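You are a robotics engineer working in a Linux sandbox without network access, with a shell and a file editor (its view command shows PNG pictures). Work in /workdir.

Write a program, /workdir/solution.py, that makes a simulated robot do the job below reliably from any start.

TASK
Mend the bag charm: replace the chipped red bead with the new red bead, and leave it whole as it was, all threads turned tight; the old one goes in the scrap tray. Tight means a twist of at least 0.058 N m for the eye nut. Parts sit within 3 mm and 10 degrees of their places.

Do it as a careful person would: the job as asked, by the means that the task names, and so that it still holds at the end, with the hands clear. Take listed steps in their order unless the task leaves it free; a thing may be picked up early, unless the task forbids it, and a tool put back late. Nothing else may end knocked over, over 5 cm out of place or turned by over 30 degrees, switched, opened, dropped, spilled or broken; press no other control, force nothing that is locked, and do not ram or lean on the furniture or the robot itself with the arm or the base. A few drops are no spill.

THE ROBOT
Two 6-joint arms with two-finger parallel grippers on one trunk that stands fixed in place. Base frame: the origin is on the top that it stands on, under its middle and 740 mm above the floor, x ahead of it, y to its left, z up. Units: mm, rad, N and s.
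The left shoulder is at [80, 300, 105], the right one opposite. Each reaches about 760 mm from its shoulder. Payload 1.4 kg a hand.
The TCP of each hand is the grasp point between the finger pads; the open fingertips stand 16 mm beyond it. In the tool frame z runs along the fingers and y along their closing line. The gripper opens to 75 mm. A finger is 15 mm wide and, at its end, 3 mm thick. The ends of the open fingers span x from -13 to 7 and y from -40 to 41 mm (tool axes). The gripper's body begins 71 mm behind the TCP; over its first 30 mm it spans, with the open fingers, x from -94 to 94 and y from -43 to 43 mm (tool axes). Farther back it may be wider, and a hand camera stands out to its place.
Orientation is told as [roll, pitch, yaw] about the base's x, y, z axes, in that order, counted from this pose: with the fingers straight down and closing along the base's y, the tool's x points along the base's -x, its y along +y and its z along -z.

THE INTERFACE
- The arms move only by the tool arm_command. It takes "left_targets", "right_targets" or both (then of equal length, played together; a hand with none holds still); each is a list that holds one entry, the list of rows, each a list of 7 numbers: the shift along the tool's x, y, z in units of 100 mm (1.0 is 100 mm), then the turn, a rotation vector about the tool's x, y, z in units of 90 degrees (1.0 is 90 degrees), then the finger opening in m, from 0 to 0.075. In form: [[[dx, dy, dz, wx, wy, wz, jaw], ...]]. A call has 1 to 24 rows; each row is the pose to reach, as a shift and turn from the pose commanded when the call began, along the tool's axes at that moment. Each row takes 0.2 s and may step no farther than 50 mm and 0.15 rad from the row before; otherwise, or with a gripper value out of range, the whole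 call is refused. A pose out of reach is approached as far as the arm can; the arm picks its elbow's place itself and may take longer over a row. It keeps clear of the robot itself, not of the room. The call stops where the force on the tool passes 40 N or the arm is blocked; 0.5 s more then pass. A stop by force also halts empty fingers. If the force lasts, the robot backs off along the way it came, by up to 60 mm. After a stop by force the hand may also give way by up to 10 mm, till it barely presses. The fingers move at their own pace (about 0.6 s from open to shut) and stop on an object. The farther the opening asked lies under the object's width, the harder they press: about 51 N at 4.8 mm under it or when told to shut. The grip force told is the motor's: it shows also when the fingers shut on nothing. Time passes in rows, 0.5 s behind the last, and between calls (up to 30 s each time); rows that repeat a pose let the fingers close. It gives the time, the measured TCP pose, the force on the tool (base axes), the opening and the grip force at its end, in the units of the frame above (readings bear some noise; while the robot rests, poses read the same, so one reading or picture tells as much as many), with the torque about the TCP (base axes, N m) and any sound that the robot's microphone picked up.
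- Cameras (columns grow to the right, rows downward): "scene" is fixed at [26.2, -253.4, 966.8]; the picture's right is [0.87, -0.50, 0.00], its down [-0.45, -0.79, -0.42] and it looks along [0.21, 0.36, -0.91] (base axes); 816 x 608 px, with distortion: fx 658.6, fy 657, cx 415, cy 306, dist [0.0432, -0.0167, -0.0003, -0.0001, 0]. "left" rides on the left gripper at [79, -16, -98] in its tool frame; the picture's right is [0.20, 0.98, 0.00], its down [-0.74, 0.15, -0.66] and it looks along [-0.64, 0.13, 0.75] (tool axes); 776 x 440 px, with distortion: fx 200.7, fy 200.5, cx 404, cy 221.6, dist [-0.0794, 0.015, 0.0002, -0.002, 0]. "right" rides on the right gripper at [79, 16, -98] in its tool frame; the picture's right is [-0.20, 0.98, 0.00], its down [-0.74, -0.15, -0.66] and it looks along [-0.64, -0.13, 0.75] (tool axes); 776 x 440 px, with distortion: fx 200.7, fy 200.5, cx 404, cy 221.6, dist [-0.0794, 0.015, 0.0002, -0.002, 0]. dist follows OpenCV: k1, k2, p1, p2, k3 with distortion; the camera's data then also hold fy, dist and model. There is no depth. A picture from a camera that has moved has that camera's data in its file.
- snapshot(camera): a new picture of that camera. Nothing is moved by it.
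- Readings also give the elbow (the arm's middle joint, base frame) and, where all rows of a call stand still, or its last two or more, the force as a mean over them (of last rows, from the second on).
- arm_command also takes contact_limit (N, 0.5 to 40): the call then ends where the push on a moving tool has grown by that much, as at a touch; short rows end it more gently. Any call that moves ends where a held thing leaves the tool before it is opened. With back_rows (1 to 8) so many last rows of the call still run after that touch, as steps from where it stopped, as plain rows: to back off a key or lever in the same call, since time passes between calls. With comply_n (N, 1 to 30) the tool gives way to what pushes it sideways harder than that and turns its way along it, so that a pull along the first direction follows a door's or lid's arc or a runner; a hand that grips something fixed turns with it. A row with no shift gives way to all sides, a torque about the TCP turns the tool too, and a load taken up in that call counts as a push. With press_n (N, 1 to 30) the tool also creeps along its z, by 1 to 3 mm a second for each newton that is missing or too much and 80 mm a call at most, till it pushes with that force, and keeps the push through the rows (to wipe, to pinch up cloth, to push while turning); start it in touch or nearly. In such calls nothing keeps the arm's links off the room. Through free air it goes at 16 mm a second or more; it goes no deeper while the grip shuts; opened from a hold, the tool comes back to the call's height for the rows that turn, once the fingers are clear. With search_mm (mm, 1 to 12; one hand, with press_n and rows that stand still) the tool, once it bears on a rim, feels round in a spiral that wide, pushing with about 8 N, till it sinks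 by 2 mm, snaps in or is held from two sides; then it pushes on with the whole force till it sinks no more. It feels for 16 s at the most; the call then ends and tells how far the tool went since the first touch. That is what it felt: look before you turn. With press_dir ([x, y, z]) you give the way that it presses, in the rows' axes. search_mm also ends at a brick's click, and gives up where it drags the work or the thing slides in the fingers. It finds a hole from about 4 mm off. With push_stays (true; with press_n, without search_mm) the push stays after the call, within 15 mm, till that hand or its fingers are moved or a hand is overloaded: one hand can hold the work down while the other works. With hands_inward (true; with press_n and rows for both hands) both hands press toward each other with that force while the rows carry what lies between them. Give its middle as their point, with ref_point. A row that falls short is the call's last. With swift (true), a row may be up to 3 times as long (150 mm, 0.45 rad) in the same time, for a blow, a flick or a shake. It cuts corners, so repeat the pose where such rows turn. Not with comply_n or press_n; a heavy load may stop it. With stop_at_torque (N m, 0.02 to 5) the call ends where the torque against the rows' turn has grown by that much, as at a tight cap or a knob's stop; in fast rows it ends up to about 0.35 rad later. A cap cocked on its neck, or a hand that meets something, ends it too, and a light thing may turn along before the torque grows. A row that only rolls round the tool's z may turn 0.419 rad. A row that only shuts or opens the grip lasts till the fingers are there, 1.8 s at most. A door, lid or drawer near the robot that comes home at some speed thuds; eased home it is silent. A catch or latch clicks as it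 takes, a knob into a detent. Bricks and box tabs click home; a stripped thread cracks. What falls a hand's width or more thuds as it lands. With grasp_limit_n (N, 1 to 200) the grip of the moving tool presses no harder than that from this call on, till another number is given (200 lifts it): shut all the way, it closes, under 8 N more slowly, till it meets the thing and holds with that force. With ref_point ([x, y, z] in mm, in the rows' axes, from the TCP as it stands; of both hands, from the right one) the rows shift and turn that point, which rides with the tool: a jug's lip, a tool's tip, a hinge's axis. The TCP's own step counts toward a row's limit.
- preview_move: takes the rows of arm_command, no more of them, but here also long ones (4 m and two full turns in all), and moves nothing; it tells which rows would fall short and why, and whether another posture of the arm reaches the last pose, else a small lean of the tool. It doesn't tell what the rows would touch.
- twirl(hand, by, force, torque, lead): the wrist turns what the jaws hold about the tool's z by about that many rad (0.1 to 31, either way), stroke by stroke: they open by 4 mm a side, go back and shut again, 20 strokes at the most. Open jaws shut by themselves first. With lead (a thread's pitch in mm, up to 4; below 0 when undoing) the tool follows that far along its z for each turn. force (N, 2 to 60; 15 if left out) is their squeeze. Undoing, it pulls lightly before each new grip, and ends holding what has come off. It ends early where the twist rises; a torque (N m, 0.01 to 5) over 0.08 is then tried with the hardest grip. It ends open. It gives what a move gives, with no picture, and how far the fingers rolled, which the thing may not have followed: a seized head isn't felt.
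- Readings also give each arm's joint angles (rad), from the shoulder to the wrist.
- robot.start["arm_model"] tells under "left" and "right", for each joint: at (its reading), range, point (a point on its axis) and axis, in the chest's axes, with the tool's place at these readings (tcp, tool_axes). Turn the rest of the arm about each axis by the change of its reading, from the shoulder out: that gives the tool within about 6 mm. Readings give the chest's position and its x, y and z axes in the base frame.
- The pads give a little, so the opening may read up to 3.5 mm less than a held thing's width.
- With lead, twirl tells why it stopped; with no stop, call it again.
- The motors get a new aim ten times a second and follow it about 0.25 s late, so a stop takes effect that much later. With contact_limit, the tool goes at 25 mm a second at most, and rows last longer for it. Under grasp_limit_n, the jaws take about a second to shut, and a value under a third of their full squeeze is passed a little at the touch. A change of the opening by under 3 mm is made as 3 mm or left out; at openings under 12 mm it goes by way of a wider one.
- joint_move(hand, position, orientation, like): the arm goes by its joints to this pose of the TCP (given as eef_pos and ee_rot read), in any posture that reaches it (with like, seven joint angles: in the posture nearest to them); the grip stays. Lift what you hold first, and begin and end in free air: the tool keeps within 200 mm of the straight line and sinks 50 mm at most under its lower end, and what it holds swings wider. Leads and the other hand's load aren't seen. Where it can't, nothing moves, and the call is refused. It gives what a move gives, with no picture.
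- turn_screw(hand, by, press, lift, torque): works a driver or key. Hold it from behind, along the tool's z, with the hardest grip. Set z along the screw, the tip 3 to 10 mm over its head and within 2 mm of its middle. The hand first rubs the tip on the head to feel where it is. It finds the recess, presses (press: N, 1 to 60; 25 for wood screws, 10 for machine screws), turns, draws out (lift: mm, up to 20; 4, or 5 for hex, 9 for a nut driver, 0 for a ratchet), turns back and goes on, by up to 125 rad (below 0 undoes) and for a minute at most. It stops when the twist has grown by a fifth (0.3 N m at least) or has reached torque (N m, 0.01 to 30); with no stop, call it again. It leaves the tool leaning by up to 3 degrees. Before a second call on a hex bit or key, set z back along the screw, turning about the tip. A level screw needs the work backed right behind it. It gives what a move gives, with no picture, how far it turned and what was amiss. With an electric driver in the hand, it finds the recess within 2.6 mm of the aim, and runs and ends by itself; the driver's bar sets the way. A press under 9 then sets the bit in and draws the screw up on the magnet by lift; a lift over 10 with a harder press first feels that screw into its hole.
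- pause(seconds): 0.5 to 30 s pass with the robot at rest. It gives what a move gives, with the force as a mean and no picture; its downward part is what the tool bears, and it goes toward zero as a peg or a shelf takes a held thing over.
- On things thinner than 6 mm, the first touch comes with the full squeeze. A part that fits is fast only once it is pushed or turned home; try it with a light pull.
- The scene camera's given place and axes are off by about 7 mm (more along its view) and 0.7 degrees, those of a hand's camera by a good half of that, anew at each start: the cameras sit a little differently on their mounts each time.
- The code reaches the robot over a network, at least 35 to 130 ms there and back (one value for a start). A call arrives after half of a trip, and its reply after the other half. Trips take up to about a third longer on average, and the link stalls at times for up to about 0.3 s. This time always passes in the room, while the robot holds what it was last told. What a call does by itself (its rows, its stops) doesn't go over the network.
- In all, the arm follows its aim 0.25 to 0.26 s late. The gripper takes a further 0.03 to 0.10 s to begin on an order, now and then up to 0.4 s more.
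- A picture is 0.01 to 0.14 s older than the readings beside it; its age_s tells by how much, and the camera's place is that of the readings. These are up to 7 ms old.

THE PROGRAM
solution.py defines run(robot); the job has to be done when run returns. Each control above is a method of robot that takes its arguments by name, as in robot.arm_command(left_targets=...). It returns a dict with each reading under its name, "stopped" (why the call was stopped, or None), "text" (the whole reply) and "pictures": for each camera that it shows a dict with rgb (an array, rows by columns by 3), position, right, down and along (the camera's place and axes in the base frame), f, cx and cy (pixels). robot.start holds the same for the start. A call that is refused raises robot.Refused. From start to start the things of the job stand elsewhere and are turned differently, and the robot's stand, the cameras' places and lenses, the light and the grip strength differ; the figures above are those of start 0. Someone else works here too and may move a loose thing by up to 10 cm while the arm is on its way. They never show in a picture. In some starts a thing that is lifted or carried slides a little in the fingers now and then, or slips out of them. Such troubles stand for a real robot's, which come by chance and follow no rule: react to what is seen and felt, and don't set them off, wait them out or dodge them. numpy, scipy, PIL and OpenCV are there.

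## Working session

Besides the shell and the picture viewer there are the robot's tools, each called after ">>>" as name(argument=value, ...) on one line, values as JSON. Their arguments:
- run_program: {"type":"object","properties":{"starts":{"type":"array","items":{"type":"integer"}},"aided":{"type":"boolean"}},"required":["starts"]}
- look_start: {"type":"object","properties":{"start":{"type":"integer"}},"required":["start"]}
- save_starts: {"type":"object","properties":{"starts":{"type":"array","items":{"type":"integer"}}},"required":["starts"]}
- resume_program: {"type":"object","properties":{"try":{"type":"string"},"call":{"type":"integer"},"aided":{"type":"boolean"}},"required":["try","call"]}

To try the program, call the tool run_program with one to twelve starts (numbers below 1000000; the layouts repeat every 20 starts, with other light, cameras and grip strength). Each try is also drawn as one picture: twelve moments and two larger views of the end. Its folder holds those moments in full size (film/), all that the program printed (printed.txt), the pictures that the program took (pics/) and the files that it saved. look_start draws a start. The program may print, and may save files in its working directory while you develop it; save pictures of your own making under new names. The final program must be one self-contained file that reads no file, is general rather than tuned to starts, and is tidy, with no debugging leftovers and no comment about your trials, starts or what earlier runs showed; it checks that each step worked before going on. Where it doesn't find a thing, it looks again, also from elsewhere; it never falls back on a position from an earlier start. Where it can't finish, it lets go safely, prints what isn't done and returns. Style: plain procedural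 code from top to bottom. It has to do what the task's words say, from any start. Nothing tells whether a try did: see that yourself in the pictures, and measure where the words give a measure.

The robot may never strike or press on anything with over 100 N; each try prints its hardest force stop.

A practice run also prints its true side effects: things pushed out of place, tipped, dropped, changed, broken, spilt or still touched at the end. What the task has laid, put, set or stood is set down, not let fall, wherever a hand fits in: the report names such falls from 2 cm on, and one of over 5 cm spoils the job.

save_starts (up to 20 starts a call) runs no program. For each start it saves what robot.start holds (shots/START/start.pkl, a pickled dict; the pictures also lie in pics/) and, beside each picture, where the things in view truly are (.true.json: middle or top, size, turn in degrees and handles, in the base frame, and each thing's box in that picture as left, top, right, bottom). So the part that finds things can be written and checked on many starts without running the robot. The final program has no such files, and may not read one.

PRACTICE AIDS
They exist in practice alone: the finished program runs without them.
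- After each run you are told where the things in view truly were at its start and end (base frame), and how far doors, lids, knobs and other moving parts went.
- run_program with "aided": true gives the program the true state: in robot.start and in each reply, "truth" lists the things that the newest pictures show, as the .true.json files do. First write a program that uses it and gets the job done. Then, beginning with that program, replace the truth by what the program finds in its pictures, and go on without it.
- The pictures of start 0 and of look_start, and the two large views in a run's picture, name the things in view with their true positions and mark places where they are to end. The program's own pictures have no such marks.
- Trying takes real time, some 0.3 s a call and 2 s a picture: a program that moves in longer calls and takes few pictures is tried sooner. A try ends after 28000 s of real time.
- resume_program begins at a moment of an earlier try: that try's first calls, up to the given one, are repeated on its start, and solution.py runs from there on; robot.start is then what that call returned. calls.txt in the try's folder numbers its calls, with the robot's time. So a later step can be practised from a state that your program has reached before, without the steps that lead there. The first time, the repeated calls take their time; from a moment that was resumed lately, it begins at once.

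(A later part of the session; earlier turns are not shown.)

```bash
cd /workdir; cat dev/build.sh; wc -l dev/c1.py dev/c2.py; cat dev/c1.py
```

```text
#!/bin/bash
cd /workdir/dev
cat c1.py devtools.py c2.py $1 > ../solution.py
python3 -c "
import ast;ast.parse(open('/workdir/solution.py').read())"
python3 -m pyflakes ../solution.py 2>/dev/null | head
  624 dev/c1.py
 1058 dev/c2.py
 1682 total
import cv2
import numpy as np
from scipy.spatial.transform import Rotation

HANDS = ("left", "right")
JOINTS = [0, 1, 3, 4, 5, 6]
FINGERS_DOWN = np.diag([-1.0, 1.0, -1.0])
UP = np.array([0.0, 0.0, 1.0])
DEG = np.pi / 180

# Spread of the arm's errors: joint zeros, base tilt, base shift, then the play of the moment.
PLAY = np.r_[[0.9] * 3, [0.25 * DEG] * 3]
ERROR_SPREAD = np.r_[1 * DEG, 1.5 * DEG, 1.5 * DEG, [3 * DEG] * 3, 1 * DEG, 1 * DEG, 3 * DEG, 25, 25, 8, PLAY]

job = {}
arms = {}


# ---------------------------------------------------------------- shapes

def turn(vector):
    return cv2.Rodrigues(np.asarray(vector, float))[0]


def turn_of(matrix):
    return Rotation.from_matrix(matrix).as_rotvec()


def wrap(angle, period=2 * np.pi):
    return (angle + period / 2) % period - period / 2


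def unit(vector):
    return vector / (np.linalg.norm(vector, axis=-1, keepdims=True) + 1e-12)


def level(vector):
    return vector * [1, 1, 0]


def apart(a, b):
    """Distance as seen from above."""
    return np.linalg.norm(level(a - b), axis=-1)


def heading(yaw):
    return np.array([np.cos(yaw), np.sin(yaw), 0.0])


def yaw_of(vector):
    return np.arctan2(vector[1], vector[0])


def attitude(yaw, tilt):
    """Tool axes with the fingers leaning from straight down toward the heading yaw."""
    return turn(UP * yaw) @ turn([0, -tilt, 0]) @ FINGERS_DOWN


def lathe(profile, sides=32):
    a = np.arange(sides) * 2 * np.pi / sides
    return np.concatenate([np.c_[r * np.cos(a), r * np.sin(a), np.full(sides, z)] for r, z in profile])


def bead_shape(width, height):
    a = np.linspace(-1, 1, 11) * np.arcsin(height / width)
    return lathe(zip(width / 2 * np.cos(a), width / 2 * np.sin(a)))


def box_shape(length, width, *heights):
    return np.array([[x * length / 2, y * width / 2, z] for x in (-1, 1) for y in (-1, 1) for z in heights])


def finger_shapes(opening, colour=None):
    """Each fingertip and, never matched but hiding what lies behind, the rest of that finger."""
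    tip = [(7, 0, 14.7), (7, 2.1, 14.7), (5.7, 0, 16), (5.7, 1.7, 16), (-4.1, 0, 16), (-4.1, 1.7, 16),
           (8.3, 0.2, 4), (8.3, 3.5, 4), (-17, 0.2, 4), (-17, 3, 4)]
    rest = [(8.5, -0.5, 5), (8.5, 5, 5), (-17, -0.5, 5), (-17, 5, 5),
            (22, -0.5, -60), (22, 25, -60), (-55, -0.5, -40), (-55, 12, -40)]
    return [(np.array([[x, side * (opening / 2 + y), z] for x, y, z in points]), shade)
            for points, shade in ((tip, colour), (rest, None)) for side in (-1, 1)]


HOLDER = ([(box_shape(79.7, 120, 0.5, 7.1), "teal")]
          + [(lathe([(3.5, 7.1), (3.5, 7.5)], 16) + [x, y, 0], "steel") for x in (-28, 28) for y in (-48, 48)]
          + [(box_shape(39.5, 39.5, 7.1, 32.4), None), (box_shape(39, 39, 32.9), "steel")])
KEPT_BEADS = [(bead_shape(21, 17) + 49.3 * UP, "brown"), (bead_shape(23.8, 19.9) + 68.1 * UP, "teal"),
              (bead_shape(17.7, 9) + 83.1 * UP, "brass")]
RING = lathe([(8.35 + 1.5 * np.cos(a), 1.5 * np.sin(a)) for a in np.linspace(-1.57, 1.57, 5)])[:, [0, 2, 1]]
# Shapes are given about the point that the fingers take: a bead's middle, the middle of the nut's eye.
# That point lies foot above the part's underside, seat above the bench when on the bar, and at grip in the tool.
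# A part that lies on its side is taken across its girth, waist below that point.
# A part counts as seen where a picture bears out at least that share of its outline.
RED_BEAD = dict(width=27, girth=27, waist=0, foot=11.3, seat=98.8, hand="right", tilt=28 * DEG,
                grip=np.array([1, 0, 11.5]), shapes=[(bead_shape(26.9, 22.6), "red")])
PARTS = {
    "chipped bead": dict(RED_BEAD, least=0.3),
    "new bead": dict(RED_BEAD, least=0.55),
    "spacer": dict(width=18, girth=18, waist=0, foot=4.5, seat=115.2, hand="left", tilt=20 * DEG, least=0.55,
                   grip=np.array([2.5, 0, 13]), shapes=[(bead_shape(17.7, 9), "brass")]),
    "cream bead": dict(width=21, girth=21, waist=0, foot=7.8, seat=127.4, hand="left", tilt=20 * DEG, least=0.55,
                       grip=np.array([1, 0, 12]), shapes=[(bead_shape(20.8, 15.4), "cream")]),
    "eye nut": dict(width=3, girth=15, waist=16.5, foot=21.9, seat=157.7, hand="left", tilt=28 * DEG, least=0.55,
                    grip=np.array([1, 0, 11.5]), shapes=[(lathe([(7.45, -21.9), (7.45, -11)]), "brass"), (RING, "brass")]),
}
TIP = 144.0  # height of the bar's upper end
TIGHT = 0.10  # N m: the 0.058 asked for, with a margin for the wrist's rough sense of torque
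PAST_SEAT = 64 * DEG  # the nut meets its seat whole turns after it is set on, and is tight this much further
LOW_TILT = 38 * DEG  # the most that a hand can lean with its fingertips on the bench
# Length, width and height of each tray's grey, and the height of its rim.
TRAYS = {"sorting tray": (140, 190, 4, 9), "scrap tray": (90, 106, 9, 18)}
TRAY_FLOOR = 4.0
CELL = 3.0
BENCH = np.stack(np.meshgrid(np.arange(40, 520, CELL), np.arange(-480, 560, CELL), 0.0, indexing="ij"), -1)[:, :, 0]


# ---------------------------------------------------------------- pictures

def pixels(cam, points):
    """Picture places of points given in the camera's own axes."""
    x, y = points[..., 0] / points[..., 2], points[..., 1] / points[..., 2]
    k1, k2, p1, p2, k3 = cam["dist"]
    r2 = x * x + y * y
    gain = 1 + r2 * (k1 + r2 * (k2 + r2 * k3))
    return np.stack([cam["f"] * (x * gain + 2 * p1 * x * y + p2 * (r2 + 2 * x * x)) + cam["cx"],
                     cam["fy"] * (y * gain + p1 * (r2 + 2 * y * y) + 2 * p2 * x * y) + cam["cy"]], -1)


def sight_line(cam, pixel):
    lens = np.array([[cam["f"], 0, cam["cx"]], [0, cam["fy"], cam["cy"]], [0, 0, 1]])
    flat = cv2.undistortPoints(np.array([[pixel]], float), lens, np.array(cam["dist"], float))[0, 0]
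    return unit(np.r_[flat, 1])


def seen_from(cam, bodies):
    return [((points - cam["p"]) @ cam["R"], colour) for points, colour in bodies]


def placed(bodies, p, R):
    return [(points @ R.T + p, colour) for points, colour in bodies]


def sample(image, places):
    places = places.astype(np.float32)
    return cv2.remap(image, places[..., 0], places[..., 1], cv2.INTER_CUBIC, borderMode=cv2.BORDER_REPLICATE)


def balanced(rgb):
    """The picture with exposure and colour cast levelled on the wooden bench."""
    image = cv2.GaussianBlur(rgb.astype(np.float32), (0, 0), 0.6)
    r, g, b = image[:len(image) // 2:3, ::3].reshape(-1, 3).T
    wood = (g > 70) & (r < 250) & (r > 1.06 * g) & (r < 1.34 * g) & (b > 0.62 * g) & (b < 0.88 * g)
    if wood.sum() < 300:
        return image
    return image * np.float32([190 / np.median(r[wood]), 160 / np.median(g[wood]), 120 / np.median(b[wood])])


def ramp(value, zero, one):
    return np.clip((value - zero) / (one - zero), 0, 1)


def tints(rgb):
    """Brightness, and the shares of red over green and of green over blue."""
    total = rgb[..., 0] + rgb[..., 1] + rgb[..., 2] + 15
    return total, (rgb[..., 0] - rgb[..., 1]) / total, (rgb[..., 1] - rgb[..., 2]) / total


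def likeness(rgb, colour):
    r, g = rgb[..., 0], rgb[..., 1]
    total, warm, yellow = tints(rgb)
    if colour == "teal":
        return ramp(-warm, 0, 0.04)
    if colour == "red":
        return ramp(warm, 0.13, 0.22) * ramp(yellow, 0.12, 0.07) * ramp(r, 40, 70)
    if colour == "brass":
        return ramp(yellow, 0.11, 0.16) * ramp(warm, 0.26, 0.2)
    if colour == "cream":
        return ramp(warm + yellow, 0.135, 0.11) * ramp(warm + yellow, 0.025, 0.05) * ramp(total, 190, 250)
    if colour == "steel":
        return ramp(abs(warm + yellow), 0.09, 0.05) * ramp(total, 200, 300)
    if colour == "grey":
        return ramp(warm + yellow, 0.08, 0.04) * ramp(-warm, 0.06, 0.04) * ramp(total, 160, 220)
    if colour == "brown":
        return ramp(warm, 0.08, 0.12) * ramp(r, 150, 120)
    return ramp(np.maximum(r, g), 115, 85) * ramp(abs(warm), 0.12, 0.08)


def borders(inside, outside, colour):
    """How well (0 to 1) two colours pass for the two sides of an outline."""
    (total, warm, yellow), (other_total, _, other_yellow) = tints(inside), tints(outside)
    if colour == "hole":
        return ramp(other_total / total, 1.0, 1.4)
    if colour == "cream":
        shaded = ramp(warm + yellow, 0.24, 0.19) * ramp(warm + yellow, 0, 0.03) * ramp(total, 90, 130)
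        return shaded * (1 - 0.5 * likeness(outside, colour))
    if colour == "brass":
        glint = ramp(total, 480, 560) * ramp(total - other_total, 60, 140)
        return np.maximum(glint, ramp(yellow - other_yellow, 0.015, 0.06) * ramp(yellow, 0.05, 0.09) * ramp(warm, 0.26, 0.2))
    return likeness(inside, colour) * (1 - 0.8 * likeness(outside, colour))


def outlines(cam, bodies):
    """Points along the free outline of each convex body (camera's axes; later ones hide earlier ones)."""
    flats = [(points[:, :2] / np.maximum(points[:, 2:], 1) * cam["f"]).astype(np.float32) for points, _ in bodies]
    hulls = [cv2.convexHull(flat, returnPoints=False)[:, 0] for flat in flats]
    height, width = cam["image"].shape[:2]
    found = []
    for body, (points, colour) in enumerate(bodies):
        if colour is None or points[:, 2].min() < 20:
            continue
        a, b = hulls[body], np.roll(hulls[body], -1)
        sides = flats[body][b] - flats[body][a]
        run = np.r_[0, np.cumsum(np.linalg.norm(sides, axis=1) + 1e-6)]
        stations = np.arange(0.5, run[-1], max(1.0, run[-1] / 150))
        side = np.searchsorted(run, stations) - 1
        share = (stations - run[side]) / np.diff(run)[side]
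        a, b = a[side], b[side]
        flat = flats[body][a] + share[:, None] * sides[side]
        free = np.linalg.norm(flat, axis=1) < 2 * cam["f"]
        for other in range(body + 1, len(bodies)):
            corners = flats[other][hulls[other]]
            outward = unit((np.roll(corners, -1, 0) - corners)[:, ::-1] * [1, -1])
            free &= (flat @ outward.T - (corners * outward).sum(1)).max(1) > 1.5
        share = (share * points[a, 2] / (share * points[a, 2] + (1 - share) * points[b, 2]))[:, None]
        spots = points[a] + share * (points[b] - points[a])
        places = pixels(cam, spots)
        normals = unit(pixels(cam, spots + 0.01 * (points[b] - points[a])) - places)[:, ::-1] * [1, -1]
        free &= (places > 3).all(1) & (places < [width - 4, height - 4]).all(1)
        if free.any():
            found.append(dict(body=body, colour=colour, a=a[free], b=b[free], share=share[free],
                              places=places[free], normals=normals[free]))
    return found


def nearest_edges(cam, line, reach):
    """For each outline point: how far along its normal an edge of that colour lies, and how clear it is."""
    steps = np.arange(-reach - 2.5, reach + 2.51, 0.5)
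    across = line["places"][:, None] + steps[None, :, None] * line["normals"][:, None]
    along = 0.7 * (line["normals"][:, ::-1] * [1, -1])[:, None]
    colours = (sample(cam["image"], across + along) + sample(cam["image"], across - along)) / 2
    light = colours ** 2 / (1.6 * colours.mean((1, 2), keepdims=True) + 10)
    jump = np.linalg.norm(light[:, 6:-2] - light[:, 2:-6], axis=2)
    own = np.maximum(borders(colours[:, :-8], colours[:, 8:], line["colour"]),
                     borders(colours[:, 1:-7], colours[:, 7:-1], line["colour"]))
    before, here, after = jump[:, :-2], jump[:, 1:-1], jump[:, 2:]
    score = here / (here + 25) * own[:, 1:-1] * (here >= before) * (here > after)
    score = score * np.exp(-0.3 * (steps[5:-5] / reach) ** 2)
    best = np.arange(len(score)), score.argmax(1)
    bend = np.minimum(before[best] - 2 * here[best] + after[best], -1e-6)
    clear = score[best] > 0.15
    return (steps[5:-5][best[1]] + 0.25 * (before[best] - after[best]) / bend) * clear, score[best] * clear


def fit_outlines(scene, start, reaches):
    """Fit unknowns (each counted in its own spread) so that the outlines of scene(x) lie on picture edges.

    scene(x) lists (camera, bodies in its axes). Gives x, its covariance and, for each (view, body),
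    the numbers of outline points that matched and that were tried.
    """
    x = np.array(start, float)
    eye = np.eye(len(x))
    for reach in reaches:
        views = scene(x)
        lines = [dict(line, view=k) for k, view in enumerate(views) for line in outlines(*view)]
        if not lines:
            return x, eye, {}

        def along_normals(state):
            out = []
            for line in lines:
                cam, bodies = state[line["view"]]
                points = bodies[line["body"]][0]
                spots = points[line["a"]] + line["share"] * (points[line["b"]] - points[line["a"]])
                out.append((pixels(cam, spots) * line["normals"]).sum(1))
            return np.concatenate(out)

        edges = [nearest_edges(views[line["view"]][0], line, reach) for line in lines]
        gap, weight = (np.concatenate(column) for column in zip(*edges))
        now = along_normals(views)
        slope = np.stack([(along_normals(scene(x + 1e-4 * e)) - now) * 1e4 for e in eye], 1)
        step = np.zeros(len(x))
        for scale in np.geomspace(reach, max(0.35, reach / 5), 8):
            trust = 4 * weight / (1 + ((slope @ step - gap) / scale) ** 2) ** 2
            stiffness = slope.T @ (slope * trust[:, None]) + eye
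            step = np.linalg.solve(stiffness, slope.T @ (trust * gap) - x)
        x = x + step
    matched = np.split((weight > 0) & (abs(slope @ step - gap) < 0.8), np.cumsum([len(e[0]) for e in edges])[:-1])
    job["last_fit"] = (views, lines, edges, matched)  #DEV
    return x, np.linalg.inv(stiffness), {(l["view"], l["body"]): (m.sum(), len(m)) for l, m in zip(lines, matched)}


def matched_share(matches, view, bodies):
    counts = np.sum([(0, 1)] + [matches.get((view, body), (0, 0)) for body in bodies], 0)
    return counts[0] / counts[1]


def best_shift(cam, bodies, span):
    """The shift in pixels that lays the outlines best on edges of their colours, and its score."""
    grid = np.arange(-span, span + 1.0, max(1, span // 20))
    shifts = np.stack(np.meshgrid(grid, grid), -1).reshape(-1, 1, 2)
    total = -0.01 * np.linalg.norm(shifts[:, 0], axis=1)
    for line in outlines(cam, bodies):
        places, normals = shifts + line["places"][::2], (1.5 + span / 40) * line["normals"][::2]
        inside, outside = sample(cam["image"], places - normals), sample(cam["image"], places + normals)
        jump = np.linalg.norm(inside - outside, axis=-1)
        total += (jump / (jump + 40) * borders(inside, outside, line["colour"])).sum(1)
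    return shifts[total.argmax(), 0], total.max()


# ---------------------------------------------------------------- arms

def read_pose(hand):
    reading = job["reading"]
    return (np.array(reading[hand + "_eef_pos"], float),
            Rotation.from_euler("xyz", reading[hand + "_ee_rot"]).as_matrix() @ FINGERS_DOWN)


def read_joints(hand):
    return np.array(job["reading"][hand + "_joint angles"])[JOINTS]


def opening(hand):
    return job["reading"][hand + "_gripper_width"]


def set_up_arm(hand):
    model, chest = job["reading"]["arm_model"][hand], np.array(job["reading"]["chest position"])
    picture = job["reading"]["pictures"][hand]
    p, R = read_pose(hand)
    lens_axes = Rotation.from_matrix(np.array([picture[k] for k in ("right", "down", "along")]).T).as_matrix()
    arms[hand] = dict(
        at=np.array(model["at"])[JOINTS], range=np.array(model["range"])[JOINTS],
        points=np.array(model["point"])[JOINTS] + chest, axes=unit(np.array(model["axis"])[JOINTS]),
        tcp=p, tool=R, lens=R.T @ (picture["position"] - p), lens_axes=R.T @ lens_axes,
        error=np.zeros(18), doubt=np.diag(ERROR_SPREAD ** 2), jaw=75.0, held=None)


def links(hand, q):
    """Joint places and axes, and the tool's pose, at these joint angles."""
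    arm = arms[hand]
    R, shift, points, axes = np.eye(3), np.zeros(3), [], []
    for point, axis, angle in zip(arm["points"], arm["axes"], q - arm["at"]):
        points.append(R @ point + shift)
        axes.append(R @ axis)
        R = R @ turn(axis * angle)
        shift = points[-1] - R @ point
    return np.array(points), np.array(axes), R @ arm["tcp"] + shift, R @ arm["tool"]


def posture(hand, p, R, q=None):
    """Joint angles for a read pose, and the room left to the nearest joint limit (below 0: out of reach)."""
    arm = arms[hand]
    if q is None:
        q = np.array([0, 0, 1.7, 1.1, 1.57, 0])
        q[0] = arm["axes"][0, 2] * bearing(hand, p)
    for _ in range(25):
        points, axes, tcp, tool = links(hand, q)
        miss = np.r_[p - tcp, 200 * cv2.Rodrigues(R @ tool.T)[0][:, 0]]
        if np.linalg.norm(miss) < 0.05:
            stretch = q[2] - 15 * DEG
            return q, min(stretch, (q - arm["range"][:, 0]).min(), (arm["range"][:, 1] - q).min())
        slope = np.c_[np.cross(axes, tcp - points), 200 * axes].T
        step = np.linalg.solve(slope.T @ slope + 25 * np.eye(6), slope.T @ miss)
        q = q + step * min(1, 0.5 / abs(step).max())
    return q, -1.0


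def bearing(hand, p):
    return yaw_of(p - arms[hand]["points"][0])


def error_map(hand, q):
    """How the arm's errors shift and turn the tool at these joint angles."""
    points, axes, tcp, _ = links(hand, q)
    points, axes = np.r_[points, [[250, 0, 100]] * 3], np.r_[axes, np.eye(3)]
    return np.c_[np.c_[np.cross(axes, tcp - points), axes].T, np.eye(6)[:, :3], np.eye(6)]


def pose(hand):
    """Where the tool truly is, as far as is known."""
    p, R = read_pose(hand)
    error = error_map(hand, read_joints(hand)) @ arms[hand]["error"]
    return p + error[:3], turn(error[3:]) @ R


def as_read(hand, p, R, q=None):
    """What the readings have to be for a true pose, with the joint angles and their room."""
    read_p, read_R = p, R
    for _ in range(3):
        q, room = posture(hand, read_p, read_R, q)
        error = error_map(hand, q) @ arms[hand]["error"]
        read_p, read_R = p - error[:3], turn(-error[3:]) @ R
    return read_p, read_R, q, room


def take_reading(reply):
    """Keep the new readings; the further an arm went, the less its last look says about its play."""
    before = {hand: read_pose(hand) for hand in HANDS}
    job["reading"] = reply
    for hand in HANDS:
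        p, R = read_pose(hand)
        way = np.linalg.norm(p - before[hand][0]) + 150 * np.linalg.norm(turn_of(R @ before[hand][1].T))
        keep = np.r_[np.ones(12), [np.exp(-way / 40)] * 6]
        arm = arms[hand]
        arm["error"] = arm["error"] * keep
        arm["doubt"] = arm["doubt"] * np.outer(keep, keep) + np.diag((1 - keep ** 2) * ERROR_SPREAD ** 2)


def check_grip(hand):
    """Fingers that have closed much further have lost their part."""
    held = arms[hand]["held"]
    if held and opening(hand) < 0.5 * held["width"]:
        arms[hand]["held"] = None
        raise RuntimeError(f"the {held['name']} slipped out of the fingers")
    if held:
        job["last seen"][held["name"]] = held_point(hand)


def held_point(hand):
    p, R = pose(hand)
    return p + R @ arms[hand]["held"]["p"]


def send(hand, goals, jaw=None, pace=35.0, rest=0, **options):
    """Run the tool through read poses at pace mm a row; gives why the robot stopped, or None."""
    arm = arms[hand]
    if jaw is not None:
        arm["jaw"] = float(jaw)
    way = [read_pose(hand)]
    for p, R in goals:
        p0, R0 = way[-1]
        spin = turn_of(R @ R0.T)
        count = max(1, int(np.ceil(max(np.linalg.norm(p - p0), 280 * np.linalg.norm(spin)) / pace)))
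        way += [(p0 + (p - p0) * k / count, turn(spin * k / count) @ R0) for k in range(1, count + 1)]
    way += [way[-1]] * rest
    for first in range(0, len(way) - 1, 24):
        p0, R0 = way[first]
        rows = [[*(R0.T @ (p - p0) / 100), *(turn_of(R0.T @ R) / (np.pi / 2)), arm["jaw"] / 1000]
                for p, R in way[first + 1:first + 25]]
        reply = job["robot"].arm_command(**{hand + "_targets": [np.array(rows).tolist()]}, **options)
        take_reading(reply)
        dev_call(hand, reply)  #DEV
        check_grip(hand)
        if reply["stopped"] or "out of reach" in reply["text"]:
            return reply["stopped"] or "out of reach"
    return None


def in_reach(hand, goals):
    """Whether the robot says that it can run through these true poses."""
    p0, R0 = read_pose(hand)
    reads = [as_read(hand, p, R)[:2] for p, R in goals]
    rows = [[*(R0.T @ (p - p0) / 100), *(turn_of(R0.T @ R) / (np.pi / 2)), arms[hand]["jaw"] / 1000] for p, R in reads]
    return "fall short" not in job["robot"].preview_move(**{hand + "_targets": [np.array(rows).tolist()]})["text"]


def move(hand, goals, **options):
    """Run the tool through true poses."""
    q, reads = read_joints(hand), []
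    for p, R in goals:
        read_p, read_R, q, _ = as_read(hand, p, R, q)
        reads.append((read_p, read_R))
    return send(hand, reads, **options)


def set_jaw(hand, width, **options):
    return send(hand, [read_pose(hand)], jaw=width, **options)


def settle(hand, p, R, within=0.6, tries=6):
    """Work off the joints' friction until the tool stands at a true pose."""
    for _ in range(tries):
        now_p, now_R = pose(hand)
        if np.linalg.norm(now_p - p) < within and np.linalg.norm(turn_of(R @ now_R.T)) < 0.8 * DEG:
            return True
        move(hand, [(p, R)], pace=15)
    return False


# ---------------------------------------------------------------- looking

def picture(hand):
    cam = dict(job["robot"].snapshot(camera=hand)["pictures"][hand])
    dev_picture(hand, cam)  #DEV
    cam["image"] = balanced(cam["rgb"])
    return mounted(cam, hand, *pose(hand))


def mounted(cam, hand, p, R):
    return dict(cam, p=p + R @ arms[hand]["lens"], R=R @ arms[hand]["lens_axes"])


def own_fingers(hand, colour=None):
    """The hand's fingers in the axes of its own camera."""
    arm = arms[hand]
    return seen_from(dict(p=arm["lens"], R=arm["lens_axes"]), finger_shapes(opening(hand), colour))


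def fit_lens_to_fingers(hand, cam, least):
    """Find how the camera sits on its mount, if the picture bears out at least that share of each fingertip."""
    fingers = own_fingers(hand, "dark")
    rows, gaps = [], []
    for tip, rest in ((fingers[0], fingers[2]), (fingers[1], fingers[3])):
        shift, _ = best_shift(cam, [tip, rest], 26)
        point = tip[0][0]
        rows.append(np.stack([pixels(cam, point + e) - pixels(cam, point) for e in np.eye(3)], 1))
        gaps.append(shift)
    start = np.linalg.lstsq(np.vstack(rows), np.concatenate(gaps), rcond=None)[0]

    def scene(x):
        return [(cam, placed(fingers, 4 * x[:3], turn(UP * x[3] * 0.6 * DEG)))]

    x, _, matches = fit_outlines(scene, np.r_[start / 4, 0], [5, 4, 3, 2, 1.5, 1.5])
    dev_fit("fingers", np.r_[4 * x[:3], 0.6 * x[3]], matches)  #DEV
    if min(matched_share(matches, 0, [0]), matched_share(matches, 0, [1])) < least or abs(x[:3]).max() > 7:
        return False
    arm = arms[hand]
    arm["lens_axes"] = arm["lens_axes"] @ turn(-UP * x[3] * 0.6 * DEG)
    arm["lens"] = arm["lens"] - arm["lens_axes"] @ (4 * x[:3])
    return True


def uncovered(cam, bodies):
    """Mask of the picture's pixels that these bodies leave free."""
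    mask = np.ones(cam["image"].shape[:2], np.float32)
    for points, _ in seen_from(cam, bodies):
        points = points[points[:, 2] > 0.4 * np.linalg.norm(points, axis=1)]
        if len(points) > 2:
            cv2.fillConvexPoly(mask, cv2.convexHull(np.int32(pixels(cam, points))), 0)
    return mask


def bench_map(cam, colour, height, hidden):
    """The bench from above, cell by cell: 0.5 where it has that colour, -0.5 where not, 0 where unseen."""
    points = (BENCH + height * UP - cam["p"]) @ cam["R"]
    ahead = points[..., 2] > 0.42 * np.linalg.norm(points, axis=-1)
    places = np.float32(pixels(cam, np.where(ahead[..., None], points, UP)))
    seen = ahead * cv2.remap(uncovered(cam, hidden), places[..., 0], places[..., 1], cv2.INTER_NEAREST)
    return np.float32((likeness(sample(cam["image"], places), colour) - 0.5) * seen)


def best_rectangle(like, length, width):
    """Middle and yaw of the rectangle that a bench map fills best, with a clear rim, and whether that convinces."""
    reach = int(np.hypot(length, width) / 2 / CELL) + 8
    x, y = np.mgrid[-reach:reach + 1, -reach:reach + 1] * CELL
    best = -np.inf
    for yaw in np.arange(-90, 90, 4) * DEG:
        beyond = np.maximum(abs(x * np.cos(yaw) + y * np.sin(yaw)) - length / 2,
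                            abs(y * np.cos(yaw) - x * np.sin(yaw)) - width / 2)
        inner, rim = beyond <= 0, (beyond > 0) & (beyond <= 15)
        pattern = np.float32(inner / inner.sum() - rim / rim.sum())
        score = cv2.filter2D(like, -1, pattern, borderType=cv2.BORDER_CONSTANT)
        if score.max() > best:
            best, cell, turned, weights = score.max(), np.unravel_index(score.argmax(), score.shape), yaw, abs(pattern)
    seen = cv2.filter2D(np.float32(like != 0) / 2, -1, weights, borderType=cv2.BORDER_CONSTANT)[cell]
    say("RECT", length, round(best, 2), round(seen, 2))  #DEV
    return BENCH[cell], turned, best > max(0.35, 0.7 * seen)


def on_bar(height):
    return job["holder"] + height * UP


def threaded_bodies(but=None):
    """The parts that sit on the bar with no hand on them."""
    skipped = [but] + [arm["held"]["name"] for arm in arms.values() if arm["held"]]
    parts = [PARTS[name] for name in job["threaded"] if name not in skipped]
    return [body for part in parts for body in placed(part["shapes"], on_bar(part["seat"]), np.eye(3))]


def blank(bodies):
    """The same bodies, only to hide what lies behind them."""
    return [(points, None) for points, _ in bodies]


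def hand_bodies(hand):
    """What the hand hides: the part in it and its fingers."""
    held = arms[hand]["held"]
    bodies = blank(placed(PARTS[held["name"]]["shapes"], held["p"], held["R"])) if held else []
    return placed(bodies + finger_shapes(opening(hand)), *pose(hand))


def look(hand, steady=True):
    """Take a picture and, where it shows the holder, learn the arm's errors from it.

    The beads that stay on the bar help with that, unless the hand may have moved the bar (not steady).
    """
    arm = arms[hand]
    cam = dict(picture(hand), fixed=False)
    p, R = read_pose(hand)
    effect = error_map(hand, read_joints(hand))
    doubt = arm["doubt"] + np.diag(np.r_[np.zeros(12), (0.4 * PLAY) ** 2])
    spread = np.linalg.cholesky(effect @ doubt @ effect.T)
    known = effect @ arm["error"]
    marks = placed(HOLDER + (KEPT_BEADS if steady else blank(KEPT_BEADS)), job["holder"], turn(UP * job["holder yaw"]))
    marks += blank(threaded_bodies())
    hidden = seen_from(cam, hand_bodies(hand))

    def camera(x):
        error = known + spread @ x
        return mounted(cam, hand, p + error[:3], turn(error[3:]) @ R)

    def scene(x):
        return [(cam, seen_from(camera(x), marks) + hidden)]

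    def plate_place(x):
        return pixels(cam, scene(x)[0][1][0][0].mean(0))

    x = np.zeros(6)
    if scene(x)[0][1][0][0][:, 2].min() < 20:
        return cam
    slope = np.stack([plate_place(0.01 * e) - plate_place(x) for e in np.eye(6)], 1) / 0.01
    span = int(np.clip(3 * np.linalg.norm(slope), 5, 60))
    if span > 8:
        bodies = [(points, colour if colour == "teal" else None) for points, colour in scene(x)[0][1]]
        x += np.linalg.pinv(slope) @ best_shift(cam, bodies, span)[0]
    x, cover, matches = fit_outlines(scene, x, [8, 5, 3, 2, 1.5, 1.5] if span > 8 else [4, 2.5, 1.5, 1.5])
    dev_fit("look " + hand, x, matches)  #DEV
    details = matched_share(matches, 0, range(1, len(HOLDER) + len(KEPT_BEADS)))
    if matches.get((0, 0), (0, 0))[0] < 40 or matched_share(matches, 0, [0]) < 0.6 or details < 0.35:
        return cam
    gain = doubt @ effect.T @ np.linalg.inv(spread).T
    arm["error"] = arm["error"] + gain @ x
    arm["doubt"] = doubt - gain @ (np.eye(6) - cover) @ gain.T
    return dict(camera(x), fixed=True)
```

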